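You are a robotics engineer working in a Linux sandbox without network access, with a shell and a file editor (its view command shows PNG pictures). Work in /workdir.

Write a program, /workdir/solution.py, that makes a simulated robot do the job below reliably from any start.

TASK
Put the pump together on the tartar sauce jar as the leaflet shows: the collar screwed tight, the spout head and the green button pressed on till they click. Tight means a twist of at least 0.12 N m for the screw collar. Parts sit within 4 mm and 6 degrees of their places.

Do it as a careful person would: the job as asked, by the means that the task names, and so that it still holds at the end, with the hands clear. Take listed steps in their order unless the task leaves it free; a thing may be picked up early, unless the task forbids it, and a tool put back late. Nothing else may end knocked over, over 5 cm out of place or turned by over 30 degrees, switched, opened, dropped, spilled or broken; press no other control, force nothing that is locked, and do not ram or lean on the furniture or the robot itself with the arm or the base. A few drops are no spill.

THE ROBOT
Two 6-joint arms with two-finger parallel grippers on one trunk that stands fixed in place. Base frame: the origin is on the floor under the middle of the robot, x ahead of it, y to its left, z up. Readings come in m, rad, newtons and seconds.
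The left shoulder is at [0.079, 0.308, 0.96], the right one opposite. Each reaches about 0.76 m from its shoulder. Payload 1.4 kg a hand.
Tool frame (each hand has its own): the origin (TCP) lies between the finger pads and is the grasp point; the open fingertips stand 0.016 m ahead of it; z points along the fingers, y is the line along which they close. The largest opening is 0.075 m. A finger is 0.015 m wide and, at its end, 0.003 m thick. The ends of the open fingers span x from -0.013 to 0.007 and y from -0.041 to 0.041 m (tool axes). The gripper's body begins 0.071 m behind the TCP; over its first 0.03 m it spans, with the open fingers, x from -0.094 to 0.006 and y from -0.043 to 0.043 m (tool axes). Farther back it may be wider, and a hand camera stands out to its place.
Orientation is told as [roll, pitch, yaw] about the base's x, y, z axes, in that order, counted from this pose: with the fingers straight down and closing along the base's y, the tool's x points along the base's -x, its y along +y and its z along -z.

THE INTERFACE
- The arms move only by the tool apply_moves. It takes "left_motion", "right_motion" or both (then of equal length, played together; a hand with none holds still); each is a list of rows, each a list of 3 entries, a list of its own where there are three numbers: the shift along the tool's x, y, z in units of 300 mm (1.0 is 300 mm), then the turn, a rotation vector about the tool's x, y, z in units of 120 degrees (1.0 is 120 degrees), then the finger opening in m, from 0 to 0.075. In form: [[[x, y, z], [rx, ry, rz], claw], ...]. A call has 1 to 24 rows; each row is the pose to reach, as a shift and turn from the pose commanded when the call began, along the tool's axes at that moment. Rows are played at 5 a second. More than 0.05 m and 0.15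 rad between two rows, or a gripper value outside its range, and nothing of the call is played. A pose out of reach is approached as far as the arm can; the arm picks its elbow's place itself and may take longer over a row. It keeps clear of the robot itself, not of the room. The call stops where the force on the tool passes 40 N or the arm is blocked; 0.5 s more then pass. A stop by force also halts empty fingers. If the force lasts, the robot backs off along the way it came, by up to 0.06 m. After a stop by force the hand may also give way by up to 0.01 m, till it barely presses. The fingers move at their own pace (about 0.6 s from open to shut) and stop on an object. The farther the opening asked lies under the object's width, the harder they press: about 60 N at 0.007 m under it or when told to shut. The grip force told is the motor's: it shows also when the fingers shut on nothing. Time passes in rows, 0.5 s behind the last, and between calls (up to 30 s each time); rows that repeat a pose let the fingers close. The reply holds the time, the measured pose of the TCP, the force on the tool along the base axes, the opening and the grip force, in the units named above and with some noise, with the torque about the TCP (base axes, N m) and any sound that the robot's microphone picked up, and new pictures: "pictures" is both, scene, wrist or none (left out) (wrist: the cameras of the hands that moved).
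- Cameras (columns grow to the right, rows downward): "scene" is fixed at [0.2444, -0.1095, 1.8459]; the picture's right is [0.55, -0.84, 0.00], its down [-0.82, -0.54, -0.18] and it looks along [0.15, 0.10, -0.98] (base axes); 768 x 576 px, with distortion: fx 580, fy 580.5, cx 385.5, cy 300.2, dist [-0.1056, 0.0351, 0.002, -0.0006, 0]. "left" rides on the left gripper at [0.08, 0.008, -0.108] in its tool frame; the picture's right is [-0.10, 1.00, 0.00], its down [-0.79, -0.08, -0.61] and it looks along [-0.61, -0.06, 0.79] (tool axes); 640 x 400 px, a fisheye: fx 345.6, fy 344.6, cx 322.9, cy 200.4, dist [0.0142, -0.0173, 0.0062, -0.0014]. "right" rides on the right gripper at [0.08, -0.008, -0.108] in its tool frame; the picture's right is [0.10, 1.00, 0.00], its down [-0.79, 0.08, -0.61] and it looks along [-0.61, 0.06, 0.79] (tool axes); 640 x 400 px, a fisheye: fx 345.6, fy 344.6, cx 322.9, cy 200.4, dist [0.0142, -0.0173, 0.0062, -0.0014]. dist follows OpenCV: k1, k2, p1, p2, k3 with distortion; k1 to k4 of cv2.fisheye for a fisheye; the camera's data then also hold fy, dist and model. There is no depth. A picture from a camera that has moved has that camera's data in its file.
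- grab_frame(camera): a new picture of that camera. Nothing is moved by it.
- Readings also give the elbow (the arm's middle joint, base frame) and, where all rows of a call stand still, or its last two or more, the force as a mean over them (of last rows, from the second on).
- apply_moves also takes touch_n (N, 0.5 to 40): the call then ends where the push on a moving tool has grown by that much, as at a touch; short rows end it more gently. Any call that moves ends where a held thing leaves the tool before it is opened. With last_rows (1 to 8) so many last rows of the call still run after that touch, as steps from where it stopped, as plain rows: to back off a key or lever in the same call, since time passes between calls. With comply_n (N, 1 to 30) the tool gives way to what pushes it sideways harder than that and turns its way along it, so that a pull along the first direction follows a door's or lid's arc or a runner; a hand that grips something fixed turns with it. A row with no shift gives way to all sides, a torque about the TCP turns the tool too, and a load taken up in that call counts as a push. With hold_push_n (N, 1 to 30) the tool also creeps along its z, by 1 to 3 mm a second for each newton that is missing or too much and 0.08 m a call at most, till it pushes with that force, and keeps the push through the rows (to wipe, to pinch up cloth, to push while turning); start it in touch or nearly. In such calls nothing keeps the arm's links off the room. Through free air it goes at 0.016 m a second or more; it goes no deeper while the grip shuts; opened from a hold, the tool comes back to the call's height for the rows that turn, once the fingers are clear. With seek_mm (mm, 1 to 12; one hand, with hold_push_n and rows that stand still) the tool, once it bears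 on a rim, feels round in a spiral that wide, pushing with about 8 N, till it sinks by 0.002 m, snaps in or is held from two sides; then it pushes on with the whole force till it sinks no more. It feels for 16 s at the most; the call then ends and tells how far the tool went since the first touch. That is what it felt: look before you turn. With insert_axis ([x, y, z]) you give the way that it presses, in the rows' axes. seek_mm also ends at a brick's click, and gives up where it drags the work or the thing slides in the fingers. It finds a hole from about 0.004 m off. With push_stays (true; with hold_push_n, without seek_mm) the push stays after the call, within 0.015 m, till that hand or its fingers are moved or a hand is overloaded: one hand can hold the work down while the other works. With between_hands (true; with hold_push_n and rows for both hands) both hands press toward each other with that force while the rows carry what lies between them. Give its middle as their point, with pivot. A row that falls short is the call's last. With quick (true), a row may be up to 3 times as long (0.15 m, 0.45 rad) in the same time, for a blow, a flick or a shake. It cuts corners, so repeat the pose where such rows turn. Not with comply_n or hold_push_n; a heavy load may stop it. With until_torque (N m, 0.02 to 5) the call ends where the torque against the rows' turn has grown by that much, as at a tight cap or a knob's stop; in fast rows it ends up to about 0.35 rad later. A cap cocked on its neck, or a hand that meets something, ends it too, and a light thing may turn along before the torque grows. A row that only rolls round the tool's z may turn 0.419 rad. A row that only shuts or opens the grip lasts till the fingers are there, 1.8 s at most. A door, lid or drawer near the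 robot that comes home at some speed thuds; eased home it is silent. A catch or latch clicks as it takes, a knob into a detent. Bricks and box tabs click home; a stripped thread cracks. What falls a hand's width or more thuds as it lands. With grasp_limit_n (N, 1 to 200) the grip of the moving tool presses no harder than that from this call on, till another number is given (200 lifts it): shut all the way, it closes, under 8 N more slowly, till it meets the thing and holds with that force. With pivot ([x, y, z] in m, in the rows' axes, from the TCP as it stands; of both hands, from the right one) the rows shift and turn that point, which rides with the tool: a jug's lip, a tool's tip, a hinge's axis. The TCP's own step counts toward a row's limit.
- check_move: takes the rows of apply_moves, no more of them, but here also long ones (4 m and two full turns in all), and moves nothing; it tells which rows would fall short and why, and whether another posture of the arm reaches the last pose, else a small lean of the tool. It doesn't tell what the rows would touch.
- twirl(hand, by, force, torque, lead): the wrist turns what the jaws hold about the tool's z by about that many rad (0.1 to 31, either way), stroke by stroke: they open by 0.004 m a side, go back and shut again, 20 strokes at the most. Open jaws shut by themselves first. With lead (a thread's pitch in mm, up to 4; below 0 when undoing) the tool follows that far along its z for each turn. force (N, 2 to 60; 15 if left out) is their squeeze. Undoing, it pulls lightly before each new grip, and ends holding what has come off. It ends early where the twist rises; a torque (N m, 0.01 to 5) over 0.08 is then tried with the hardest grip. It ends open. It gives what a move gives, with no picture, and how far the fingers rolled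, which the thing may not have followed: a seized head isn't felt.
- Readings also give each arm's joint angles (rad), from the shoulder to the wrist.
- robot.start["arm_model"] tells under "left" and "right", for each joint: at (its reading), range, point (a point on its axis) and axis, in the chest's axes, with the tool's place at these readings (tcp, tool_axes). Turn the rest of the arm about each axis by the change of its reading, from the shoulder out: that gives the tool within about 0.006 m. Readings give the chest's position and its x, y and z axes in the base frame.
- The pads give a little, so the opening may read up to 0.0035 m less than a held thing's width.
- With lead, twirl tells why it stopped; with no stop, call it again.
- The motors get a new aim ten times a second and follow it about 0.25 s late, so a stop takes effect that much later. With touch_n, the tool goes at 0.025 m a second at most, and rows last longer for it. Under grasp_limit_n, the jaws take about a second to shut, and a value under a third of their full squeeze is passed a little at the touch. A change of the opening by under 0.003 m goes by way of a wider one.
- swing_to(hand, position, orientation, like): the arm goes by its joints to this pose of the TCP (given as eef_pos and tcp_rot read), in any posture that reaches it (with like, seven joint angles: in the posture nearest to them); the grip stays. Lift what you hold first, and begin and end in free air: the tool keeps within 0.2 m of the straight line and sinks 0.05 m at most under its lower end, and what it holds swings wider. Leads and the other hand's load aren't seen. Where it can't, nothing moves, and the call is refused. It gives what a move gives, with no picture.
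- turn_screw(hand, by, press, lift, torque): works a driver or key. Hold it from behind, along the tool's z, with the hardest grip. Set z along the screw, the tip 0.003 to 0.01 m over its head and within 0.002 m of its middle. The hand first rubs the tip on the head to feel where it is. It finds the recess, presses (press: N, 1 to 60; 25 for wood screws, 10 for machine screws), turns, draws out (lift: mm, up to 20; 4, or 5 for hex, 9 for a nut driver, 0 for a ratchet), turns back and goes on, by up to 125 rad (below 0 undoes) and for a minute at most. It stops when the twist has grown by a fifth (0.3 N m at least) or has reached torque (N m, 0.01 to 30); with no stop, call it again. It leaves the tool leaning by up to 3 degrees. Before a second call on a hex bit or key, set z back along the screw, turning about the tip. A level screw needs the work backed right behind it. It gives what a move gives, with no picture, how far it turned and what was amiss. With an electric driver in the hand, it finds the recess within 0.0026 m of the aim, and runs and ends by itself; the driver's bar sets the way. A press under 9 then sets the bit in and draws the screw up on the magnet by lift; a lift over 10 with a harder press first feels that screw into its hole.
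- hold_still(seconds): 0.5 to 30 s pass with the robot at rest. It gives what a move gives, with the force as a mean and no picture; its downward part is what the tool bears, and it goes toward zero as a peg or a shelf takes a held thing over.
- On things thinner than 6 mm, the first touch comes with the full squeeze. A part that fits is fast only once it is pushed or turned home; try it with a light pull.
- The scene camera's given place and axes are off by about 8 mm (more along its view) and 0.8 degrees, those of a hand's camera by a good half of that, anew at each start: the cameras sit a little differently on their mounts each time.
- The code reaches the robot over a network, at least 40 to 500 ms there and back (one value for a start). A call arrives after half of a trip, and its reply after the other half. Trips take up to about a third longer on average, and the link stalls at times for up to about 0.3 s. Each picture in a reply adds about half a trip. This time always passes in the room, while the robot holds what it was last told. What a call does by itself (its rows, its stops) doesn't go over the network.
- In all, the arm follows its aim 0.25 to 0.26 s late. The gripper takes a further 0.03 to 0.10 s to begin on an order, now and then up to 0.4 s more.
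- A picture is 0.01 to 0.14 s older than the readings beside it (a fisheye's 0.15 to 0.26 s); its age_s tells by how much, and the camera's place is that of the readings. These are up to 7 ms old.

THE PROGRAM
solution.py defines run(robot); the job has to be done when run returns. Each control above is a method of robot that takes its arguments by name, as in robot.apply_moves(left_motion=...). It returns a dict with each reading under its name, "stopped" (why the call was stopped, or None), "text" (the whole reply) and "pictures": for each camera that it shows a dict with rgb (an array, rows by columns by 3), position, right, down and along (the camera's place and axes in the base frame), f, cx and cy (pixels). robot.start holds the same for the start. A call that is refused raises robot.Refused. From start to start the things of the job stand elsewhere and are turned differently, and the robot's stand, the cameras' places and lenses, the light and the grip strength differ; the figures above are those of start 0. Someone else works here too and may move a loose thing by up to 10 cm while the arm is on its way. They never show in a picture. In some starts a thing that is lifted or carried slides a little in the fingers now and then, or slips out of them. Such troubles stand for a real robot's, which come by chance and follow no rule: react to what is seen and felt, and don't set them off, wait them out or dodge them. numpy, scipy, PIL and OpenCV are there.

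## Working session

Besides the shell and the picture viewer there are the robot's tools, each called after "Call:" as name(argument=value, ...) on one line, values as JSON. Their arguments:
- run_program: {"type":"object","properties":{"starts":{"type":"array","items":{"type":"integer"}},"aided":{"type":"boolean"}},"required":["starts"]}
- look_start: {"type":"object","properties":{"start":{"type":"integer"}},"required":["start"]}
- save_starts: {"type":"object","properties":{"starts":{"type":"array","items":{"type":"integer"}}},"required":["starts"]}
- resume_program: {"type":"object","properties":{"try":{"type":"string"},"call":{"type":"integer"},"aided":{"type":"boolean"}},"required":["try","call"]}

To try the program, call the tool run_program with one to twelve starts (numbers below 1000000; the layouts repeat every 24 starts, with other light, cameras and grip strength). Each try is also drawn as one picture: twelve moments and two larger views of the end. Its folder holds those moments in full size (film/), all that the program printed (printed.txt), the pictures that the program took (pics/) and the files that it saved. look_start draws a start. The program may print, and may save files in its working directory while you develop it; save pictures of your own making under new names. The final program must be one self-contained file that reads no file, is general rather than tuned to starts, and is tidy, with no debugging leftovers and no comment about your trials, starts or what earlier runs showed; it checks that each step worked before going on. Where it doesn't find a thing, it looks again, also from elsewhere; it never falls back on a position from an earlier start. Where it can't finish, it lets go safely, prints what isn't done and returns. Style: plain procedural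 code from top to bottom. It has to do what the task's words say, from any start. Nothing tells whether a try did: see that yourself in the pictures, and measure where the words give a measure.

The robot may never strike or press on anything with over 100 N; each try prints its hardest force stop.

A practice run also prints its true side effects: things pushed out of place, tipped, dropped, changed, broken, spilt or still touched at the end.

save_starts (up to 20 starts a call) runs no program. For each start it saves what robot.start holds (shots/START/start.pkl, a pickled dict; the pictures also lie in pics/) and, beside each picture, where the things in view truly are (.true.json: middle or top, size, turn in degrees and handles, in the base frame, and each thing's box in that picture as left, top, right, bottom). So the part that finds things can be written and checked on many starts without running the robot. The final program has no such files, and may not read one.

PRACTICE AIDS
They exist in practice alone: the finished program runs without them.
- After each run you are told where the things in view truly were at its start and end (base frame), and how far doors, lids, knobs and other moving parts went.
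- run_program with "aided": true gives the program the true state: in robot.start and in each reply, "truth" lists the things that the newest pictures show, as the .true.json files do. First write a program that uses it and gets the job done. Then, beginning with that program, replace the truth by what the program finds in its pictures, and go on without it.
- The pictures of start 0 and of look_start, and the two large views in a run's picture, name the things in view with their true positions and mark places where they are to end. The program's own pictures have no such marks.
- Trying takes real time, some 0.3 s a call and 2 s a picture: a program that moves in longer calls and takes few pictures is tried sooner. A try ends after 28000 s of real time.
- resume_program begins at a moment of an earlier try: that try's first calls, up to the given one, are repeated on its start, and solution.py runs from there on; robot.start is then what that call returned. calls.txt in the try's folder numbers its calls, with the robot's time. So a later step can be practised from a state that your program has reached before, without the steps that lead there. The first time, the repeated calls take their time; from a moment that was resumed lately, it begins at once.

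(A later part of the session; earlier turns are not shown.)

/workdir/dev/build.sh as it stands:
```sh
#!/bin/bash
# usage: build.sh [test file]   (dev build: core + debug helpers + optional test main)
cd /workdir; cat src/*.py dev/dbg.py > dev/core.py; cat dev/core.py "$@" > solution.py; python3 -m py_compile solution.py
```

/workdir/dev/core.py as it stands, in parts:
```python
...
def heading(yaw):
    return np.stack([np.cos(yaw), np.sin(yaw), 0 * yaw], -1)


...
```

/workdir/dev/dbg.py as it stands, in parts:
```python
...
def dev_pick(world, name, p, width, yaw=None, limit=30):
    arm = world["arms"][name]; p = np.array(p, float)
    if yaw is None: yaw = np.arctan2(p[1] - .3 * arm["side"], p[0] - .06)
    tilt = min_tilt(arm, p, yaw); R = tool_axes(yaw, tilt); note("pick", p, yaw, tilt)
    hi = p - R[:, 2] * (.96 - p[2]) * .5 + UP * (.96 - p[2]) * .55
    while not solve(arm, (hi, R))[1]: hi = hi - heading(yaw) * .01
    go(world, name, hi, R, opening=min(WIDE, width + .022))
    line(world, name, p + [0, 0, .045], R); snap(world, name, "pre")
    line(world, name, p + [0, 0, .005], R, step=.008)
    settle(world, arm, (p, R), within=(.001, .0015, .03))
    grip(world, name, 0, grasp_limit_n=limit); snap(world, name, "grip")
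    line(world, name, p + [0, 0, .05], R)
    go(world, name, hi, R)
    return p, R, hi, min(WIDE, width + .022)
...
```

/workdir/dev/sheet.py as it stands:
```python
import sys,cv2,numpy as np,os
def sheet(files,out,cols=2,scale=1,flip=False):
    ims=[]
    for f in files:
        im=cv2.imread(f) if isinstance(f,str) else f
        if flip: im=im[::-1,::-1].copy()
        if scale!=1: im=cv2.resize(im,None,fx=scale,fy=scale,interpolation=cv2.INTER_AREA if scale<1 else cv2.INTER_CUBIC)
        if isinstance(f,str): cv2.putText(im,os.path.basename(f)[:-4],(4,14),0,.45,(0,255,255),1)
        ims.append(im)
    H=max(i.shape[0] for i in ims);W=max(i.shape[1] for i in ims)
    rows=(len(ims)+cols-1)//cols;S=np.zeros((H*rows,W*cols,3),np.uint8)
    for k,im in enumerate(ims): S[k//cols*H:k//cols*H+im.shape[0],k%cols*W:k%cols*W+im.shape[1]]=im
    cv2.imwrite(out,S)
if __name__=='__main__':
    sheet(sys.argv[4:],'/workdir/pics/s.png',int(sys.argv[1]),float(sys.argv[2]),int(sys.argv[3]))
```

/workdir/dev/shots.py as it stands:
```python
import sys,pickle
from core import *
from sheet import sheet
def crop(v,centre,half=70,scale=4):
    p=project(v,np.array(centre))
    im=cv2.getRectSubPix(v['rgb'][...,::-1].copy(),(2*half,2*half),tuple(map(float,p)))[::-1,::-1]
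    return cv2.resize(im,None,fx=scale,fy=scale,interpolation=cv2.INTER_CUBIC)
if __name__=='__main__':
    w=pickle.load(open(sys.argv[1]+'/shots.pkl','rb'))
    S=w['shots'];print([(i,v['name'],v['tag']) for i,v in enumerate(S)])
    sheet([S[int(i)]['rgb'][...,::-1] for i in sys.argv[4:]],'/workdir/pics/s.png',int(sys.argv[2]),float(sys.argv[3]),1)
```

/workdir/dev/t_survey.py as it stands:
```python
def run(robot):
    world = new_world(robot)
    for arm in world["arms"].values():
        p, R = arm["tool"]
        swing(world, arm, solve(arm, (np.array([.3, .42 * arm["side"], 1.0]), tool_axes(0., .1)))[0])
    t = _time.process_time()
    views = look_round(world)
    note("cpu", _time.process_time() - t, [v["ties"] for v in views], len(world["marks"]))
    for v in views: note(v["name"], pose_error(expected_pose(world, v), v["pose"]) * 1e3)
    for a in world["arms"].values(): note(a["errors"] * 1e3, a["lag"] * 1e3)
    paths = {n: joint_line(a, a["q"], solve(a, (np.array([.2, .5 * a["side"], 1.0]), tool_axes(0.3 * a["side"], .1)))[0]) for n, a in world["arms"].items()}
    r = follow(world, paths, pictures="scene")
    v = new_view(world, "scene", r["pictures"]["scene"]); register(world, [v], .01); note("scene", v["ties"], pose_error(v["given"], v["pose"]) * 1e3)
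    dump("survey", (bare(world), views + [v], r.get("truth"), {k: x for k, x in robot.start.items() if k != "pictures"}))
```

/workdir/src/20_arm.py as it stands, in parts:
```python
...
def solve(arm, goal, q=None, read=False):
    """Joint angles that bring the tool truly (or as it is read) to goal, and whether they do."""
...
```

```bash
cd /workdir && python3 - <<'E'
p='dev/dbg.py';s=open(p).read()
s=s.replace("    while not solve(arm, (hi, R))[1]: hi = hi - heading(yaw) * .01\n","    for _ in range(12):\n        if not solve(arm, (hi, R))[1]: hi = hi - heading(yaw) * .01\n")
s+='''
import signal as _signal
def _late(*a): raise TimeoutError("watchdog")
def watchdog(real=1200, cpu=300):
    _signal.signal(_signal.SIGALRM, _late); _signal.alarm(real)
    _signal.signal(_signal.SIGPROF, _late); _signal.setitimer(_signal.ITIMER_PROF, cpu)
if "/runs/" in _os.getcwd(): watchdog()
'''
open(p,'w').write(s)
E
cd dev; python3 - <<'E'
from shots import *
import glob
ims=[]
w=pickle.load(open(f'../runs/010_start1/shots.pkl','rb'))
for v in w['shots']:
    if v['tag']=='spout':
        p,R=v['tools']['right']; ims.append(crop(v,p+R@[-.02,0,.02],105,1.5))
for n,c,h in (('036',(322,240),105),('039',(320,300),105),('041',(320,300),105),('044',(240,270),105),('086',(322,240),52),('089',(320,280),52),('091',(320,300),52),('093',(280,270),52),('124',(322,250),105),('126',(320,290),105),('129',(320,295),105),('131',(260,270),105)):
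    im=cv2.imread(glob.glob(f'../runs/011_start1/pics/{n}_*.png')[0])[::-1,::-1].copy()
    ims.append(cv2.resize(cv2.getRectSubPix(im,(2*h,2*h),c),(315,315),interpolation=cv2.INTER_CUBIC))
sheet(ims,'/workdir/pics/s.png',4)
E
```

```text
(no output)
```

View /workdir/pics/s.png

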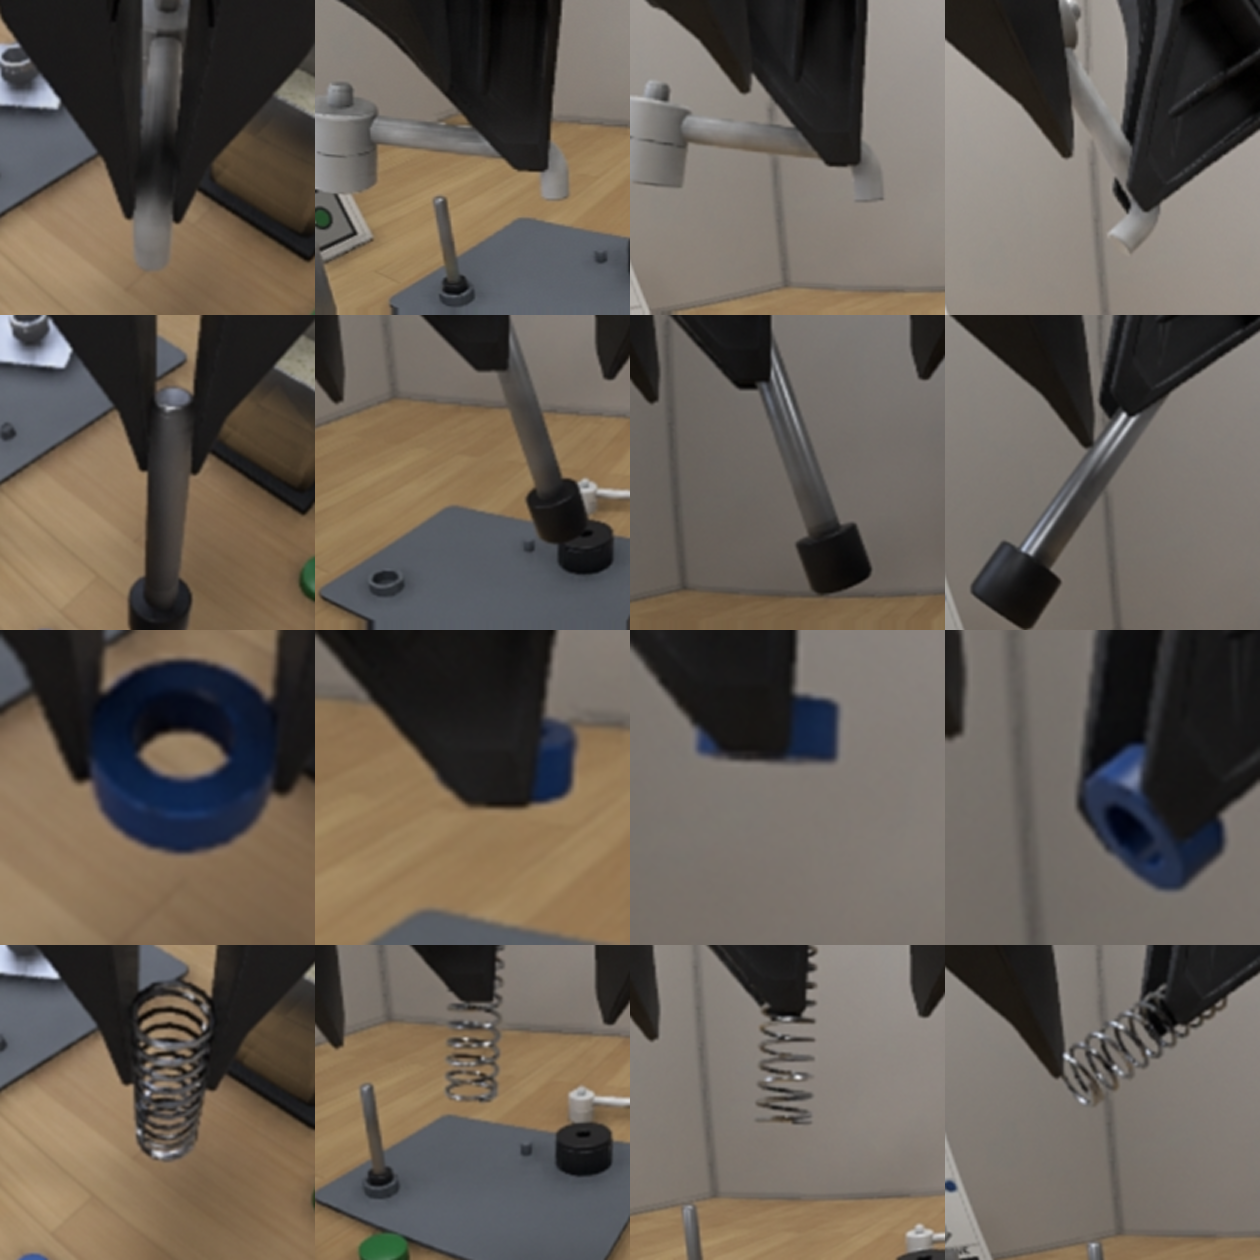

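```bash
cd /workdir && dev/build.sh dev/t_survey.py
```

```text
(no output)
```

Call:
run_program(starts=[27,28,29,30,31,32,33,34,35,36,37], aided=true)

```text
start 27: the program ran to its end; ended at 54 s after 11 calls; force stops 0; side effects: none; picture: runs/012_start27/film.png
truly, at the start (base frame, m): steel sauce jar middle [0.626, 0.049, 0.802], turned 85.0 degrees; square jar lid middle [0.643, 0.205, 0.765], turned 72.0 degrees; pump barrel middle [0.425, 0.385, 0.815], turned -13.0 degrees; valve ball middle [0.43, 0.244, 0.755], turned 95.0 degrees; pump spring middle [0.553, 0.332, 0.783], turned 176.0 degrees; pump plunger middle [0.625, -0.11, 0.801], turned -90.0 degrees; portion ring middle [0.412, 0.111, 0.745], turned -172.0 degrees; portion ring middle [0.707, -0.154, 0.745], turned -5.0 degrees; screw collar middle [0.584, -0.308, 0.76], turned -134.0 degrees; spout head middle [0.54, -0.191, 0.766], turned -90.0 degrees; push button middle [0.433, 0.029, 0.748], turned -136.0 degrees; grey pump board middle [0.545, 0.285, 0.755], turned -90.0 degrees; grey spout board middle [0.545, -0.175, 0.75], turned -90.0 degrees
truly, at the end (base frame, m): steel sauce jar middle [0.626, 0.049, 0.802], turned 85.0 degrees; square jar lid middle [0.643, 0.205, 0.765], turned 72.0 degrees; pump barrel middle [0.425, 0.385, 0.815], turned -13.0 degrees; valve ball middle [0.43, 0.244, 0.755], turned 95.0 degrees; pump spring middle [0.553, 0.332, 0.783], turned 176.0 degrees; pump plunger middle [0.625, -0.11, 0.801], turned -90.0 degrees; portion ring middle [0.412, 0.111, 0.745], turned -172.0 degrees; portion ring middle [0.707, -0.154, 0.745], turned -5.0 degrees; screw collar middle [0.584, -0.308, 0.76], turned -134.0 degrees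; spout head middle [0.54, -0.191, 0.766], turned -90.0 degrees; push button middle [0.433, 0.029, 0.748], turned -136.0 degrees

start 28: the program ran to its end; ended at 58 s after 11 calls; force stops 0; side effects: none; picture: runs/012_start28/film.png
truly, at the start (base frame, m): steel sauce jar middle [0.427, 0.124, 0.802], turned 19.0 degrees; square jar lid middle [0.625, 0.344, 0.765], turned -12.0 degrees; pump barrel middle [0.481, 0.361, 0.815], turned 126.0 degrees; valve ball middle [0.355, 0.31, 0.747], turned 106.0 degrees; pump spring middle [0.499, 0.432, 0.783], turned -157.0 degrees; pump plunger middle [0.575, -0.06, 0.801], turned -90.0 degrees; portion ring middle [0.559, -0.166, 0.753], turned 164.0 degrees; portion ring middle [0.47, -0.201, 0.753], turned -84.0 degrees; screw collar middle [0.593, -0.246, 0.761], turned 105.0 degrees; spout head middle [0.326, -0.162, 0.758], turned 72.0 degrees; push button middle [0.475, -0.043, 0.756], turned -19.0 degrees; grey pump board middle [0.513, 0.351, 0.755], turned -91.0 degrees
truly, at the end (base frame, m): steel sauce jar middle [0.427, 0.124, 0.802], turned 19.0 degrees; square jar lid middle [0.625, 0.344, 0.765], turned -12.0 degrees; pump barrel middle [0.481, 0.361, 0.815], turned 126.0 degrees; valve ball middle [0.355, 0.31, 0.747], turned 106.0 degrees; pump spring middle [0.499, 0.432, 0.783], turned -157.0 degrees; pump plunger middle [0.575, -0.06, 0.801], turned -90.0 degrees; portion ring middle [0.559, -0.166, 0.753], turned 164.0 degrees; portion ring middle [0.47, -0.201, 0.753], turned -84.0 degrees; screw collar middle [0.593, -0.246, 0.761], turned 105.0 degrees; spout head middle [0.326, -0.162, 0.758], turned 72.0 degrees; push button middle [0.475, -0.043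, 0.756], turned -19.0 degrees; grey pump board middle [0.513, 0.351, 0.755], turned -91.0 degrees

start 29: the program ran to its end; ended at 60 s after 11 calls; force stops 0; side effects: none; picture: runs/012_start29/film.png
truly, at the start (base frame, m): steel sauce jar middle [0.442, 0.081, 0.802], turned -79.0 degrees; square jar lid middle [0.565, 0.32, 0.765], turned -87.0 degrees; pump barrel middle [0.347, 0.409, 0.807], turned -162.0 degrees; valve ball middle [0.51, 0.434, 0.755], turned 131.0 degrees; pump spring middle [0.619, 0.13, 0.775], turned -9.0 degrees; pump plunger middle [0.575, -0.06, 0.801], turned -90.0 degrees; portion ring middle [0.634, -0.024, 0.752], turned -34.0 degrees; portion ring middle [0.335, 0.052, 0.745], turned -71.0 degrees; screw collar middle [0.644, -0.088, 0.761], turned 75.0 degrees; spout head middle [0.49, -0.141, 0.766], turned -90.0 degrees; push button middle [0.441, -0.242, 0.754], turned -145.0 degrees; grey pump board middle [0.545, 0.359, 0.755], turned -97.0 degrees; grey spout board middle [0.495, -0.125, 0.75], turned -90.0 degrees
truly, at the end (base frame, m): steel sauce jar middle [0.442, 0.081, 0.802], turned -79.0 degrees; square jar lid middle [0.565, 0.32, 0.765], turned -87.0 degrees; pump barrel middle [0.347, 0.409, 0.807], turned -162.0 degrees; valve ball middle [0.51, 0.434, 0.755], turned 131.0 degrees; pump spring middle [0.619, 0.13, 0.775], turned -9.0 degrees; pump plunger middle [0.575, -0.06, 0.801], turned -90.0 degrees; portion ring middle [0.634, -0.024, 0.752], turned -34.0 degrees; portion ring middle [0.335, 0.052, 0.745], turned -71.0 degrees; screw collar middle [0.644, -0.088, 0.761], turned 75.0 degrees; spout head middle [0.49, -0.141, 0.766], turned -90.0 degrees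; push button middle [0.441, -0.242, 0.754], turned -145.0 degrees

start 30: the program ran to its end; ended at 57 s after 11 calls; force stops 0; side effects: none; picture: runs/012_start30/film.png
truly, at the start (base frame, m): steel sauce jar middle [0.614, -0.079, 0.802], turned 155.0 degrees; square jar lid middle [0.49, 0.254, 0.765], turned 116.0 degrees; pump barrel middle [0.402, -0.033, 0.807], turned -71.0 degrees; valve ball middle [0.595, 0.073, 0.755], turned -97.0 degrees; pump spring middle [0.39, 0.071, 0.783], turned -84.0 degrees; pump plunger middle [0.575, -0.26, 0.801], turned -90.0 degrees; portion ring middle [0.478, -0.44, 0.751], turned -13.0 degrees; portion ring middle [0.432, -0.099, 0.745], turned -153.0 degrees; screw collar middle [0.367, -0.394, 0.763], turned 130.0 degrees; spout head middle [0.49, -0.341, 0.766], turned -90.0 degrees; push button middle [0.365, -0.132, 0.748], turned 114.0 degrees; grey spout board middle [0.495, -0.325, 0.75], turned -90.0 degrees; grey pump board middle [0.502, 0.141, 0.755], turned -91.0 degrees
truly, at the end (base frame, m): steel sauce jar middle [0.614, -0.079, 0.802], turned 155.0 degrees; square jar lid middle [0.49, 0.254, 0.765], turned 116.0 degrees; pump barrel middle [0.402, -0.033, 0.807], turned -71.0 degrees; valve ball middle [0.595, 0.073, 0.755], turned -97.0 degrees; pump spring middle [0.39, 0.071, 0.783], turned -84.0 degrees; pump plunger middle [0.575, -0.26, 0.801], turned -90.0 degrees; portion ring middle [0.478, -0.44, 0.751], turned -13.0 degrees; portion ring middle [0.432, -0.099, 0.745], turned -153.0 degrees; screw collar middle [0.367, -0.394, 0.763], turned 130.0 degrees; spout head middle [0.49, -0.341, 0.766], turned -90.0 degrees; push button middle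 [0.365, -0.132, 0.748], turned 114.0 degrees; grey spout board middle [0.495, -0.325, 0.75], turned -90.0 degrees

start 31: the program ran to its end; ended at 58 s after 11 calls; force stops 0; side effects: none; picture: runs/012_start31/film.png
truly, at the start (base frame, m): steel sauce jar middle [0.599, 0.086, 0.802], turned 82.0 degrees; square jar lid middle [0.527, 0.408, 0.765], turned 119.0 degrees; pump barrel middle [0.314, 0.174, 0.807], turned 106.0 degrees; valve ball middle [0.42, 0.202, 0.747], turned -21.0 degrees; pump spring middle [0.29, 0.028, 0.775], turned 148.0 degrees; pump plunger middle [0.525, -0.06, 0.801], turned -90.0 degrees; portion ring middle [0.442, -0.232, 0.753], turned 54.0 degrees; portion ring middle [0.278, -0.02, 0.745], turned 81.0 degrees; screw collar middle [0.524, -0.217, 0.763], turned -73.0 degrees; spout head middle [0.404, -0.002, 0.762], turned 45.0 degrees; push button middle [0.35, -0.164, 0.756], turned 83.0 degrees; grey spout board middle [0.445, -0.125, 0.75], turned -90.0 degrees; grey pump board middle [0.445, 0.335, 0.755], turned -90.0 degrees
truly, at the end (base frame, m): steel sauce jar middle [0.599, 0.086, 0.802], turned 82.0 degrees; square jar lid middle [0.527, 0.408, 0.765], turned 119.0 degrees; pump barrel middle [0.314, 0.174, 0.807], turned 106.0 degrees; valve ball middle [0.42, 0.202, 0.747], turned -21.0 degrees; pump spring middle [0.29, 0.028, 0.775], turned 148.0 degrees; pump plunger middle [0.525, -0.06, 0.801], turned -90.0 degrees; portion ring middle [0.442, -0.232, 0.753], turned 54.0 degrees; portion ring middle [0.278, -0.02, 0.745], turned 81.0 degrees; screw collar middle [0.524, -0.217, 0.763], turned -73.0 degrees; spout head middle [0.404, -0.002, 0.762], turned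 45.0 degrees; push button middle [0.35, -0.164, 0.756], turned 83.0 degrees; grey pump board middle [0.445, 0.335, 0.755], turned -90.0 degrees

start 32: the program ran to its end; ended at 53 s after 11 calls; force stops 0; side effects: none; picture: runs/012_start32/film.png
truly, at the start (base frame, m): steel sauce jar middle [0.611, -0.034, 0.802], turned -138.0 degrees; square jar lid middle [0.389, 0.0, 0.757], turned 120.0 degrees; pump barrel middle [0.384, 0.3, 0.815], turned -146.0 degrees; valve ball middle [0.439, 0.174, 0.755], turned 45.0 degrees; pump spring middle [0.414, -0.123, 0.775], turned -65.0 degrees; pump plunger middle [0.575, -0.21, 0.801], turned -90.0 degrees; portion ring middle [0.461, -0.21, 0.753], turned 130.0 degrees; portion ring middle [0.647, -0.34, 0.745], turned 149.0 degrees; screw collar middle [0.646, -0.218, 0.76], turned -76.0 degrees; spout head middle [0.511, -0.465, 0.758], turned 65.0 degrees; push button middle [0.355, -0.378, 0.755], turned -172.0 degrees; grey spout board middle [0.495, -0.275, 0.75], turned -90.0 degrees; grey pump board middle [0.48, 0.193, 0.755], turned -89.0 degrees
truly, at the end (base frame, m): steel sauce jar middle [0.611, -0.034, 0.802], turned -138.0 degrees; square jar lid middle [0.389, 0.0, 0.757], turned 120.0 degrees; pump barrel middle [0.384, 0.3, 0.815], turned -146.0 degrees; valve ball middle [0.439, 0.174, 0.755], turned 45.0 degrees; pump spring middle [0.414, -0.123, 0.775], turned -65.0 degrees; pump plunger middle [0.575, -0.21, 0.801], turned -90.0 degrees; portion ring middle [0.461, -0.21, 0.753], turned 130.0 degrees; portion ring middle [0.647, -0.34, 0.745], turned 149.0 degrees; screw collar middle [0.646, -0.218, 0.76], turned -76.0 degrees; spout head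 middle [0.511, -0.465, 0.758], turned 65.0 degrees; push button middle [0.355, -0.378, 0.755], turned -172.0 degrees

start 33: the program ran to its end; ended at 54 s after 11 calls; force stops 0; side effects: none; picture: runs/012_start33/film.png
truly, at the start (base frame, m): steel sauce jar middle [0.692, 0.027, 0.802], turned 11.0 degrees; square jar lid middle [0.635, 0.274, 0.765], turned 123.0 degrees; pump barrel middle [0.49, 0.407, 0.807], turned 100.0 degrees; valve ball middle [0.396, 0.13, 0.747], turned -5.0 degrees; pump spring middle [0.427, 0.224, 0.783], turned 123.0 degrees; pump plunger middle [0.622, -0.156, 0.801], turned -86.0 degrees; portion ring middle [0.422, 0.065, 0.745], turned 61.0 degrees; portion ring middle [0.365, -0.211, 0.745], turned -164.0 degrees; screw collar middle [0.421, -0.032, 0.755], turned -72.0 degrees; spout head middle [0.553, -0.352, 0.762], turned -25.0 degrees; push button middle [0.554, -0.127, 0.756], turned 154.0 degrees; grey pump board middle [0.545, 0.235, 0.755], turned -90.0 degrees; grey spout board middle [0.547, -0.226, 0.75], turned -86.0 degrees
truly, at the end (base frame, m): steel sauce jar middle [0.692, 0.027, 0.802], turned 11.0 degrees; square jar lid middle [0.635, 0.274, 0.765], turned 123.0 degrees; pump barrel middle [0.49, 0.407, 0.807], turned 100.0 degrees; valve ball middle [0.396, 0.13, 0.747], turned -5.0 degrees; pump spring middle [0.427, 0.224, 0.783], turned 123.0 degrees; pump plunger middle [0.622, -0.156, 0.801], turned -86.0 degrees; portion ring middle [0.422, 0.065, 0.745], turned 61.0 degrees; portion ring middle [0.365, -0.211, 0.745], turned -164.0 degrees; screw collar middle [0.421, -0.032, 0.755], turned -72.0 degrees; spout head middle [0.553, -0.352, 0.762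], turned -25.0 degrees; push button middle [0.554, -0.127, 0.756], turned 154.0 degrees

start 34: the program ran to its end; ended at 53 s after 11 calls; force stops 0; side effects: none; picture: runs/012_start34/film.png
truly, at the start (base frame, m): steel sauce jar middle [0.447, 0.092, 0.802], turned -84.0 degrees; square jar lid middle [0.609, 0.212, 0.763], turned -63.0 degrees; pump barrel middle [0.321, 0.463, 0.807], turned -127.0 degrees; valve ball middle [0.34, 0.092, 0.747], turned -120.0 degrees; pump spring middle [0.373, -0.02, 0.775], turned -96.0 degrees; pump plunger middle [0.522, -0.113, 0.801], turned -88.0 degrees; portion ring middle [0.279, 0.059, 0.745], turned -162.0 degrees; portion ring middle [0.299, -0.029, 0.745], turned -112.0 degrees; screw collar middle [0.407, -0.309, 0.76], turned -74.0 degrees; spout head middle [0.325, -0.189, 0.762], turned -142.0 degrees; push button middle [0.451, -0.026, 0.748], turned 90.0 degrees; grey pump board middle [0.445, 0.285, 0.755], turned -90.0 degrees; grey spout board middle [0.444, -0.181, 0.75], turned -88.0 degrees
truly, at the end (base frame, m): steel sauce jar middle [0.447, 0.092, 0.802], turned -84.0 degrees; square jar lid middle [0.609, 0.212, 0.763], turned -63.0 degrees; pump barrel middle [0.321, 0.463, 0.807], turned -127.0 degrees; valve ball middle [0.34, 0.092, 0.747], turned -120.0 degrees; pump spring middle [0.373, -0.02, 0.775], turned -96.0 degrees; pump plunger middle [0.522, -0.113, 0.801], turned -88.0 degrees; portion ring middle [0.279, 0.059, 0.745], turned -162.0 degrees; portion ring middle [0.299, -0.029, 0.745], turned -112.0 degrees; screw collar middle [0.407, -0.309, 0.76], turned -74.0 degrees; spout head middle [0.325, -0.189, 0.762], turned -142.0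 degrees; push button middle [0.451, -0.026, 0.748], turned 90.0 degrees; grey pump board middle [0.445, 0.285, 0.755], turned -90.0 degrees

start 35: the program ran to its end; ended at 54 s after 11 calls; force stops 0; side effects: none; picture: runs/012_start35/film.png
truly, at the start (base frame, m): steel sauce jar middle [0.577, 0.057, 0.802], turned 128.0 degrees; square jar lid middle [0.511, 0.338, 0.765], turned -110.0 degrees; pump barrel middle [0.331, 0.068, 0.807], turned 76.0 degrees; valve ball middle [0.397, 0.016, 0.747], turned 122.0 degrees; pump spring middle [0.405, 0.378, 0.783], turned 112.0 degrees; pump plunger middle [0.578, -0.106, 0.801], turned -90.0 degrees; portion ring middle [0.333, -0.105, 0.745], turned -112.0 degrees; portion ring middle [0.612, -0.216, 0.753], turned -172.0 degrees; screw collar middle [0.615, -0.296, 0.761], turned 154.0 degrees; spout head middle [0.434, -0.327, 0.758], turned -1.0 degrees; push button middle [0.445, -0.11, 0.756], turned 84.0 degrees; grey spout board middle [0.498, -0.17, 0.75], turned -90.0 degrees; grey pump board middle [0.477, 0.277, 0.755], turned -92.0 degrees
truly, at the end (base frame, m): steel sauce jar middle [0.577, 0.057, 0.802], turned 128.0 degrees; square jar lid middle [0.511, 0.338, 0.765], turned -110.0 degrees; pump barrel middle [0.331, 0.068, 0.807], turned 76.0 degrees; valve ball middle [0.397, 0.016, 0.747], turned 122.0 degrees; pump spring middle [0.405, 0.378, 0.783], turned 112.0 degrees; pump plunger middle [0.578, -0.106, 0.801], turned -90.0 degrees; portion ring middle [0.333, -0.105, 0.745], turned -112.0 degrees; portion ring middle [0.612, -0.216, 0.753], turned -172.0 degrees; screw collar middle [0.615, -0.296, 0.761], turned 154.0 degrees; spout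 head middle [0.434, -0.327, 0.758], turned -1.0 degrees; push button middle [0.445, -0.11, 0.756], turned 84.0 degrees; grey pump board middle [0.477, 0.277, 0.755], turned -92.0 degrees

start 36: the program ran to its end; ended at 53 s after 11 calls; force stops 0; side effects: none; picture: runs/012_start36/film.png
truly, at the start (base frame, m): steel sauce jar middle [0.554, 0.055, 0.802], turned 46.0 degrees; square jar lid middle [0.509, 0.249, 0.765], turned 26.0 degrees; pump barrel middle [0.43, 0.381, 0.815], turned -132.0 degrees; valve ball middle [0.367, 0.053, 0.747], turned -177.0 degrees; pump spring middle [0.344, 0.423, 0.775], turned 16.0 degrees; pump plunger middle [0.525, -0.11, 0.801], turned -90.0 degrees; portion ring middle [0.436, 0.137, 0.745], turned 95.0 degrees; portion ring middle [0.274, 0.061, 0.745], turned 145.0 degrees; screw collar middle [0.591, -0.272, 0.76], turned -58.0 degrees; spout head middle [0.44, -0.191, 0.766], turned -90.0 degrees; push button middle [0.368, -0.019, 0.748], turned -169.0 degrees; grey pump board middle [0.439, 0.28, 0.755], turned -89.0 degrees; grey spout board middle [0.445, -0.175, 0.75], turned -90.0 degrees
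truly, at the end (base frame, m): steel sauce jar middle [0.554, 0.055, 0.802], turned 46.0 degrees; square jar lid middle [0.509, 0.249, 0.765], turned 26.0 degrees; pump barrel middle [0.43, 0.381, 0.815], turned -132.0 degrees; valve ball middle [0.367, 0.053, 0.747], turned -177.0 degrees; pump spring middle [0.344, 0.423, 0.775], turned 16.0 degrees; pump plunger middle [0.525, -0.11, 0.801], turned -90.0 degrees; portion ring middle [0.436, 0.137, 0.745], turned 95.0 degrees; portion ring middle [0.274, 0.061, 0.745], turned 145.0 degrees; screw collar middle [0.591, -0.272, 0.76], turned -58.0 degrees; spout head middle [0.44, -0.191, 0.766], turned -90.0 degrees; push button middle [0.368, -0.019, 0.748], turned -169.0 degrees; grey pump board middle [0.439, 0.28, 0.755], turned -89.0 degrees

start 37: the program ran to its end; ended at 55 s after 11 calls; force stops 0; side effects: none; picture: runs/012_start37/film.png
truly, at the start (base frame, m): steel sauce jar middle [0.573, 0.005, 0.802], turned 34.0 degrees; square jar lid middle [0.563, 0.221, 0.765], turned -119.0 degrees; pump barrel middle [0.377, 0.077, 0.807], turned -30.0 degrees; valve ball middle [0.44, -0.032, 0.747], turned 0.0 degrees; pump spring middle [0.435, 0.233, 0.783], turned -147.0 degrees; pump plunger middle [0.575, -0.16, 0.801], turned -90.0 degrees; portion ring middle [0.544, -0.38, 0.745], turned -35.0 degrees; portion ring middle [0.688, -0.185, 0.745], turned 170.0 degrees; screw collar middle [0.357, -0.095, 0.76], turned -94.0 degrees; spout head middle [0.402, -0.393, 0.758], turned 53.0 degrees; push button middle [0.34, 0.001, 0.748], turned 9.0 degrees; grey spout board middle [0.495, -0.225, 0.75], turned -90.0 degrees; grey pump board middle [0.516, 0.263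, 0.755], turned -98.0 degrees
truly, at the end (base frame, m): steel sauce jar middle [0.573, 0.005, 0.802], turned 34.0 degrees; square jar lid middle [0.563, 0.221, 0.765], turned -119.0 degrees; pump barrel middle [0.377, 0.077, 0.807], turned -30.0 degrees; valve ball middle [0.44, -0.032, 0.747], turned 0.0 degrees; pump spring middle [0.435, 0.233, 0.783], turned -147.0 degrees; pump plunger middle [0.575, -0.16, 0.801], turned -90.0 degrees; portion ring middle [0.544, -0.38, 0.745], turned -35.0 degrees; portion ring middle [0.688, -0.185, 0.745], turned 170.0 degrees; screw collar middle [0.357, -0.095, 0.76], turned -94.0 degrees; spout head middle [0.402, -0.393, 0.758], turned 53.0 degrees; push button middle [0.34, 0.001, 0.748], turned 9.0 degrees
```

Call:
run_program(starts=[14,15,16,17,18,19,20,21,22,23], aided=true)

```text
start 14: the program ran to its end; ended at 49 s after 11 calls; force stops 0; side effects: none; picture: runs/013_start14/film.png
truly, at the start (base frame, m): steel sauce jar middle [0.458, -0.101, 0.802], turned 34.0 degrees; square jar lid middle [0.488, 0.143, 0.765], turned 7.0 degrees; pump barrel middle [0.301, 0.158, 0.815], turned 170.0 degrees; valve ball middle [0.615, -0.113, 0.747], turned 131.0 degrees; pump spring middle [0.307, 0.086, 0.783], turned 110.0 degrees; pump plunger middle [0.525, -0.26, 0.8], turned -90.0 degrees; portion ring middle [0.485, -0.429, 0.753], turned -166.0 degrees; portion ring middle [0.476, -0.365, 0.753], turned -136.0 degrees; screw collar middle [0.377, -0.385, 0.763], turned -45.0 degrees; spout head middle [0.377, -0.483, 0.758], turned -150.0 degrees; push button middle [0.453, -0.234, 0.756], turned 37.0 degrees; grey spout board middle [0.445, -0.325, 0.75], turned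 -90.0 degrees; grey pump board middle [0.43, 0.164, 0.755], turned -93.0 degrees
truly, at the end (base frame, m): steel sauce jar middle [0.458, -0.101, 0.802], turned 34.0 degrees; square jar lid middle [0.488, 0.143, 0.765], turned 7.0 degrees; pump barrel middle [0.301, 0.158, 0.815], turned 170.0 degrees; valve ball middle [0.615, -0.113, 0.747], turned 131.0 degrees; pump spring middle [0.307, 0.086, 0.783], turned 110.0 degrees; pump plunger middle [0.525, -0.26, 0.8], turned -90.0 degrees; portion ring middle [0.485, -0.429, 0.753], turned -166.0 degrees; portion ring middle [0.476, -0.365, 0.753], turned -136.0 degrees; screw collar middle [0.377, -0.385, 0.763], turned -45.0 degrees; spout head middle [0.377, -0.483, 0.758], turned -150.0 degrees; push button middle [0.453, -0.234, 0.756], turned 37.0 degrees; grey spout board middle [0.445, -0.325, 0.75], turned -90.0 degrees

start 15: the program ran to its end; ended at 53 s after 11 calls; force stops 0; side effects: none; picture: runs/013_start15/film.png
truly, at the start (base frame, m): steel sauce jar middle [0.5, 0.024, 0.802], turned -162.0 degrees; square jar lid middle [0.606, 0.263, 0.765], turned -62.0 degrees; pump barrel middle [0.371, 0.361, 0.807], turned -143.0 degrees; valve ball middle [0.367, 0.047, 0.747], turned 93.0 degrees; pump spring middle [0.532, 0.145, 0.783], turned 8.0 degrees; pump plunger middle [0.575, -0.16, 0.801], turned -90.0 degrees; portion ring middle [0.549, -0.087, 0.745], turned -105.0 degrees; portion ring middle [0.326, -0.34, 0.745], turned 119.0 degrees; screw collar middle [0.487, -0.349, 0.761], turned -83.0 degrees; spout head middle [0.37, -0.152, 0.762], turned 167.0 degrees; push button middle [0.677, -0.29, 0.748], turned 38.0 degrees; grey pump board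 middle [0.495, 0.235, 0.755], turned -90.0 degrees; grey spout board middle [0.495, -0.225, 0.75], turned -90.0 degrees
truly, at the end (base frame, m): steel sauce jar middle [0.5, 0.024, 0.802], turned -162.0 degrees; square jar lid middle [0.606, 0.263, 0.765], turned -62.0 degrees; pump barrel middle [0.371, 0.361, 0.807], turned -143.0 degrees; valve ball middle [0.367, 0.047, 0.747], turned 93.0 degrees; pump spring middle [0.532, 0.145, 0.783], turned 8.0 degrees; pump plunger middle [0.575, -0.16, 0.801], turned -90.0 degrees; portion ring middle [0.549, -0.087, 0.745], turned -105.0 degrees; portion ring middle [0.326, -0.34, 0.745], turned 119.0 degrees; screw collar middle [0.487, -0.349, 0.761], turned -83.0 degrees; spout head middle [0.37, -0.152, 0.762], turned 167.0 degrees; push button middle [0.677, -0.29, 0.748], turned 38.0 degrees

start 16: the program ran to its end; ended at 51 s after 11 calls; force stops 0; side effects: none; picture: runs/013_start16/film.png
truly, at the start (base frame, m): steel sauce jar middle [0.478, -0.075, 0.802], turned -89.0 degrees; square jar lid middle [0.535, 0.224, 0.765], turned 34.0 degrees; pump barrel middle [0.516, 0.345, 0.807], turned 121.0 degrees; valve ball middle [0.388, 0.086, 0.755], turned -76.0 degrees; pump spring middle [0.338, -0.034, 0.775], turned -173.0 degrees; pump plunger middle [0.525, -0.21, 0.8], turned -90.0 degrees; portion ring middle [0.57, 0.033, 0.745], turned 51.0 degrees; portion ring middle [0.566, -0.336, 0.753], turned -153.0 degrees; screw collar middle [0.303, -0.106, 0.755], turned 22.0 degrees; spout head middle [0.429, -0.47, 0.758], turned 39.0 degrees; push button middle [0.449, -0.198, 0.756], turned -59.0 degrees; grey pump board middle [0.445, 0.185, 0.755],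 turned -90.0 degrees; grey spout board middle [0.445, -0.275, 0.75], turned -90.0 degrees
truly, at the end (base frame, m): steel sauce jar middle [0.478, -0.075, 0.802], turned -89.0 degrees; square jar lid middle [0.535, 0.224, 0.765], turned 34.0 degrees; pump barrel middle [0.516, 0.345, 0.807], turned 121.0 degrees; valve ball middle [0.388, 0.086, 0.755], turned -76.0 degrees; pump spring middle [0.338, -0.034, 0.775], turned -173.0 degrees; pump plunger middle [0.525, -0.21, 0.8], turned -90.0 degrees; portion ring middle [0.57, 0.033, 0.745], turned 51.0 degrees; portion ring middle [0.566, -0.336, 0.753], turned -153.0 degrees; screw collar middle [0.303, -0.106, 0.755], turned 22.0 degrees; spout head middle [0.429, -0.47, 0.758], turned 39.0 degrees; push button middle [0.449, -0.198, 0.756], turned -59.0 degrees; grey spout board middle [0.445, -0.275, 0.75], turned -90.0 degrees

start 17: the program ran to its end; ended at 52 s after 11 calls; force stops 0; side effects: none; picture: runs/013_start17/film.png
truly, at the start (base frame, m): steel sauce jar middle [0.586, 0.006, 0.802], turned -61.0 degrees; square jar lid middle [0.52, 0.356, 0.764], turned -48.0 degrees; pump barrel middle [0.662, 0.184, 0.807], turned 83.0 degrees; valve ball middle [0.45, 0.077, 0.747], turned 179.0 degrees; pump spring middle [0.432, -0.001, 0.775], turned 141.0 degrees; pump plunger middle [0.572, -0.156, 0.801], turned -93.0 degrees; portion ring middle [0.414, -0.375, 0.745], turned 78.0 degrees; portion ring middle [0.444, -0.112, 0.753], turned 25.0 degrees; screw collar middle [0.491, -0.393, 0.755], turned -156.0 degrees; spout head middle [0.484, -0.233, 0.766], turned -93.0 degrees; push button middle [0.358, 0.037, 0.748], turned 38.0 degrees; grey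 spout board middle [0.489, -0.217, 0.75], turned -93.0 degrees; grey pump board middle [0.492, 0.233, 0.755], turned -90.0 degrees
truly, at the end (base frame, m): steel sauce jar middle [0.586, 0.006, 0.802], turned -61.0 degrees; square jar lid middle [0.52, 0.356, 0.764], turned -48.0 degrees; pump barrel middle [0.662, 0.184, 0.807], turned 83.0 degrees; valve ball middle [0.45, 0.077, 0.747], turned 179.0 degrees; pump spring middle [0.432, -0.001, 0.775], turned 141.0 degrees; pump plunger middle [0.572, -0.156, 0.801], turned -93.0 degrees; portion ring middle [0.414, -0.375, 0.745], turned 78.0 degrees; portion ring middle [0.444, -0.112, 0.753], turned 25.0 degrees; screw collar middle [0.491, -0.393, 0.755], turned -156.0 degrees; spout head middle [0.484, -0.233, 0.766], turned -93.0 degrees; push button middle [0.358, 0.037, 0.748], turned 38.0 degrees; grey pump board middle [0.492, 0.233, 0.755], turned -90.0 degrees

start 18: the program ran to its end; ended at 52 s after 11 calls; force stops 0; side effects: none; picture: runs/013_start18/film.png
truly, at the start (base frame, m): steel sauce jar middle [0.456, 0.002, 0.802], turned 108.0 degrees; square jar lid middle [0.526, 0.19, 0.765], turned 77.0 degrees; pump barrel middle [0.282, 0.198, 0.807], turned 129.0 degrees; valve ball middle [0.426, 0.34, 0.755], turned -131.0 degrees; pump spring middle [0.288, 0.089, 0.751], turned -44.0 degrees; pump plunger middle [0.525, -0.16, 0.8], turned -90.0 degrees; portion ring middle [0.641, -0.126, 0.745], turned 147.0 degrees; portion ring middle [0.319, 0.07, 0.745], turned -144.0 degrees; screw collar middle [0.339, -0.147, 0.763], turned -145.0 degrees; spout head middle [0.384, -0.415, 0.758], turned 145.0 degrees; push button middle [0.295, -0.055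, 0.748], turned -39.0 degrees; grey spout board middle [0.445, -0.225, 0.75], turned -90.0 degrees; grey pump board middle [0.445, 0.235, 0.755], turned -90.0 degrees
truly, at the end (base frame, m): steel sauce jar middle [0.456, 0.002, 0.802], turned 108.0 degrees; square jar lid middle [0.526, 0.19, 0.765], turned 77.0 degrees; pump barrel middle [0.282, 0.198, 0.807], turned 129.0 degrees; valve ball middle [0.426, 0.34, 0.755], turned -131.0 degrees; pump spring middle [0.288, 0.089, 0.751], turned -44.0 degrees; pump plunger middle [0.525, -0.16, 0.8], turned -90.0 degrees; portion ring middle [0.641, -0.126, 0.745], turned 147.0 degrees; portion ring middle [0.319, 0.07, 0.745], turned -144.0 degrees; screw collar middle [0.339, -0.147, 0.763], turned -145.0 degrees; spout head middle [0.384, -0.415, 0.758], turned 145.0 degrees; push button middle [0.295, -0.055, 0.748], turned -39.0 degrees; grey pump board middle [0.445, 0.235, 0.755], turned -90.0 degrees

start 19: the program ran to its end; ended at 56 s after 11 calls; force stops 0; side effects: none; picture: runs/013_start19/film.png
truly, at the start (base frame, m): steel sauce jar middle [0.64, 0.075, 0.802], turned 166.0 degrees; square jar lid middle [0.529, 0.312, 0.765], turned -175.0 degrees; pump barrel middle [0.397, 0.354, 0.815], turned -65.0 degrees; valve ball middle [0.39, 0.012, 0.747], turned -147.0 degrees; pump spring middle [0.333, 0.066, 0.775], turned 157.0 degrees; pump plunger middle [0.575, -0.11, 0.801], turned -90.0 degrees; portion ring middle [0.33, -0.107, 0.745], turned 57.0 degrees; portion ring middle [0.374, -0.056, 0.75], turned 39.0 degrees; screw collar middle [0.47, -0.174, 0.763], turned -31.0 degrees; spout head middle [0.656, -0.269, 0.758], turned 69.0 degrees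; push button middle [0.625, -0.126, 0.756], turned 150.0 degrees; grey pump board middle [0.503, 0.311, 0.755], turned -93.0 degrees; grey spout board middle [0.495, -0.175, 0.75], turned -90.0 degrees
truly, at the end (base frame, m): steel sauce jar middle [0.64, 0.075, 0.802], turned 166.0 degrees; square jar lid middle [0.529, 0.312, 0.765], turned -175.0 degrees; pump barrel middle [0.397, 0.354, 0.815], turned -65.0 degrees; valve ball middle [0.39, 0.012, 0.747], turned -147.0 degrees; pump spring middle [0.333, 0.066, 0.775], turned 157.0 degrees; pump plunger middle [0.575, -0.11, 0.801], turned -90.0 degrees; portion ring middle [0.33, -0.107, 0.745], turned 57.0 degrees; portion ring middle [0.374, -0.056, 0.75], turned 39.0 degrees; screw collar middle [0.47, -0.174, 0.763], turned -31.0 degrees; spout head middle [0.656, -0.269, 0.758], turned 69.0 degrees; push button middle [0.625, -0.126, 0.756], turned 150.0 degrees; grey pump board middle [0.503, 0.311, 0.755], turned -93.0 degrees

start 20: the program ran to its end; ended at 52 s after 11 calls; force stops 0; side effects: none; picture: runs/013_start20/film.png
truly, at the start (base frame, m): steel sauce jar middle [0.463, 0.041, 0.802], turned -82.0 degrees; square jar lid middle [0.491, 0.22, 0.765], turned -5.0 degrees; pump barrel middle [0.357, 0.166, 0.807], turned -67.0 degrees; valve ball middle [0.291, -0.117, 0.747], turned -146.0 degrees; pump spring middle [0.356, -0.012, 0.775], turned -46.0 degrees; pump plunger middle [0.525, -0.11, 0.8], turned -90.0 degrees; portion ring middle [0.6, 0.043, 0.745], turned -147.0 degrees; portion ring middle [0.572, -0.024, 0.745], turned -173.0 degrees; screw collar middle [0.382, -0.176, 0.763], turned 80.0 degrees; spout head middle [0.3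, 0.08, 0.758], turned -2.0 degrees; push button middle [0.54, -0.173, 0.756], turned 119.0 degrees; grey spout board middle [0.445, -0.175, 0.75], turned -90.0 degrees; grey pump board middle [0.462, 0.306, 0.755], turned -89.0 degrees
truly, at the end (base frame, m): steel sauce jar middle [0.463, 0.041, 0.802], turned -82.0 degrees; square jar lid middle [0.491, 0.22, 0.765], turned -5.0 degrees; pump barrel middle [0.357, 0.166, 0.807], turned -67.0 degrees; valve ball middle [0.291, -0.117, 0.747], turned -146.0 degrees; pump spring middle [0.356, -0.012, 0.775], turned -46.0 degrees; pump plunger middle [0.525, -0.11, 0.8], turned -90.0 degrees; portion ring middle [0.6, 0.043, 0.745], turned -147.0 degrees; portion ring middle [0.572, -0.024, 0.745], turned -173.0 degrees; screw collar middle [0.382, -0.176, 0.763], turned 80.0 degrees; spout head middle [0.3, 0.08, 0.758], turned -2.0 degrees; push button middle [0.54, -0.173, 0.756], turned 119.0 degrees; grey pump board middle [0.462, 0.306, 0.755], turned -89.0 degrees

start 21: the program ran to its end; ended at 54 s after 11 calls; force stops 0; side effects: none; picture: runs/013_start21/film.png
truly, at the start (base frame, m): steel sauce jar middle [0.595, -0.017, 0.802], turned -76.0 degrees; square jar lid middle [0.423, 0.087, 0.762], turned 83.0 degrees; pump barrel middle [0.409, 0.305, 0.815], turned 28.0 degrees; valve ball middle [0.426, -0.117, 0.755], turned 16.0 degrees; pump spring middle [0.52, 0.208, 0.783], turned -105.0 degrees; pump plunger middle [0.525, -0.16, 0.801], turned -90.0 degrees; portion ring middle [0.297, 0.043, 0.745], turned -18.0 degrees; portion ring middle [0.279, -0.313, 0.745], turned -102.0 degrees; screw collar middle [0.593, -0.331, 0.76], turned -97.0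 degrees; spout head middle [0.401, -0.383, 0.758], turned -177.0 degrees; push button middle [0.564, -0.244, 0.756], turned 51.0 degrees; grey pump board middle [0.445, 0.235, 0.755], turned -90.0 degrees; grey spout board middle [0.445, -0.225, 0.75], turned -90.0 degrees
truly, at the end (base frame, m): steel sauce jar middle [0.595, -0.017, 0.802], turned -76.0 degrees; square jar lid middle [0.423, 0.087, 0.762], turned 83.0 degrees; pump barrel middle [0.409, 0.305, 0.815], turned 28.0 degrees; valve ball middle [0.426, -0.117, 0.755], turned 16.0 degrees; pump spring middle [0.52, 0.208, 0.783], turned -105.0 degrees; pump plunger middle [0.525, -0.16, 0.801], turned -90.0 degrees; portion ring middle [0.297, 0.043, 0.745], turned -18.0 degrees; portion ring middle [0.279, -0.313, 0.745], turned -102.0 degrees; screw collar middle [0.593, -0.331, 0.76], turned -97.0 degrees; spout head middle [0.401, -0.383, 0.758], turned -177.0 degrees; push button middle [0.564, -0.244, 0.756], turned 51.0 degrees; grey pump board middle [0.445, 0.235, 0.755], turned -90.0 degrees; grey spout board middle [0.445, -0.225, 0.75], turned -90.0 degrees

start 22: the program ran to its end; ended at 52 s after 11 calls; force stops 0; side effects: none; picture: runs/013_start22/film.png
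truly, at the start (base frame, m): steel sauce jar middle [0.474, -0.019, 0.802], turned -90.0 degrees; square jar lid middle [0.564, 0.281, 0.765], turned 18.0 degrees; pump barrel middle [0.584, 0.059, 0.807], turned 174.0 degrees; valve ball middle [0.287, 0.233, 0.747], turned -161.0 degrees; pump spring middle [0.305, 0.065, 0.775], turned 90.0 degrees; pump plunger middle [0.525, -0.21, 0.801], turned -90.0 degrees; portion ring middle [0.601, -0.009, 0.745], turned 157.0 degrees; portion ring middle [0.3, -0.067, 0.745], turned 1.0 degrees; screw collar middle [0.357, -0.086, 0.755], turned 89.0 degrees; spout head middle [0.444, -0.4, 0.762], turned -64.0 degrees; push button middle [0.546, -0.391, 0.754], turned -78.0 degrees; grey spout board middle [0.445, -0.275, 0.75], turned -90.0 degrees; grey pump board middle [0.458, 0.232, 0.755], turned -89.0 degrees
truly, at the end (base frame, m): steel sauce jar middle [0.474, -0.019, 0.802], turned -90.0 degrees; square jar lid middle [0.564, 0.281, 0.765], turned 18.0 degrees; pump barrel middle [0.584, 0.059, 0.807], turned 174.0 degrees; valve ball middle [0.287, 0.233, 0.747], turned -161.0 degrees; pump spring middle [0.305, 0.065, 0.775], turned 90.0 degrees; pump plunger middle [0.525, -0.21, 0.801], turned -90.0 degrees; portion ring middle [0.601, -0.009, 0.745], turned 157.0 degrees; portion ring middle [0.3, -0.067, 0.745], turned 1.0 degrees; screw collar middle [0.357, -0.086, 0.755], turned 89.0 degrees; spout head middle [0.444, -0.4, 0.762], turned -64.0 degrees; push button middle [0.546, -0.391, 0.754], turned -78.0 degrees; grey spout board middle [0.445, -0.275, 0.75], turned -90.0 degrees

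start 23: the program ran to its end; ended at 50 s after 11 calls; force stops 0; side effects: none; picture: runs/013_start23/film.png
truly, at the start (base frame, m): steel sauce jar middle [0.575, -0.017, 0.802], turned -89.0 degrees; square jar lid middle [0.462, 0.169, 0.765], turned -40.0 degrees; pump barrel middle [0.423, 0.006, 0.807], turned 27.0 degrees; valve ball middle [0.5, 0.279, 0.755], turned -35.0 degrees; pump spring middle [0.501, 0.402, 0.775], turned 46.0 degrees; pump plunger middle [0.575, -0.21, 0.801], turned -90.0 degrees; portion ring middle [0.635, -0.344, 0.751], turned -79.0 degrees; portion ring middle [0.556, -0.271, 0.753], turned -93.0 degrees; screw collar middle [0.396, -0.368, 0.763], turned 75.0 degrees; spout head middle [0.513, -0.403, 0.762], turned -151.0 degrees; push button middle [0.4, -0.441, 0.748], turned -86.0 degrees; grey spout board middle [0.495, -0.275, 0.75], turned -90.0 degrees; grey pump board middle [0.464, 0.197, 0.755], turned -90.0 degrees
truly, at the end (base frame, m): steel sauce jar middle [0.575, -0.017, 0.802], turned -89.0 degrees; square jar lid middle [0.462, 0.169, 0.765], turned -40.0 degrees; pump barrel middle [0.423, 0.006, 0.807], turned 27.0 degrees; valve ball middle [0.5, 0.279, 0.755], turned -35.0 degrees; pump spring middle [0.501, 0.402, 0.775], turned 46.0 degrees; pump plunger middle [0.575, -0.21, 0.801], turned -90.0 degrees; portion ring middle [0.635, -0.344, 0.751], turned -79.0 degrees; portion ring middle [0.556, -0.271, 0.753], turned -93.0 degrees; screw collar middle [0.396, -0.368, 0.763], turned 75.0 degrees; spout head middle [0.513, -0.403, 0.762], turned -151.0 degrees; push button middle [0.4, -0.441, 0.748], turned -86.0 degrees; grey spout board middle [0.495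, -0.275, 0.75], turned -90.0 degrees
```

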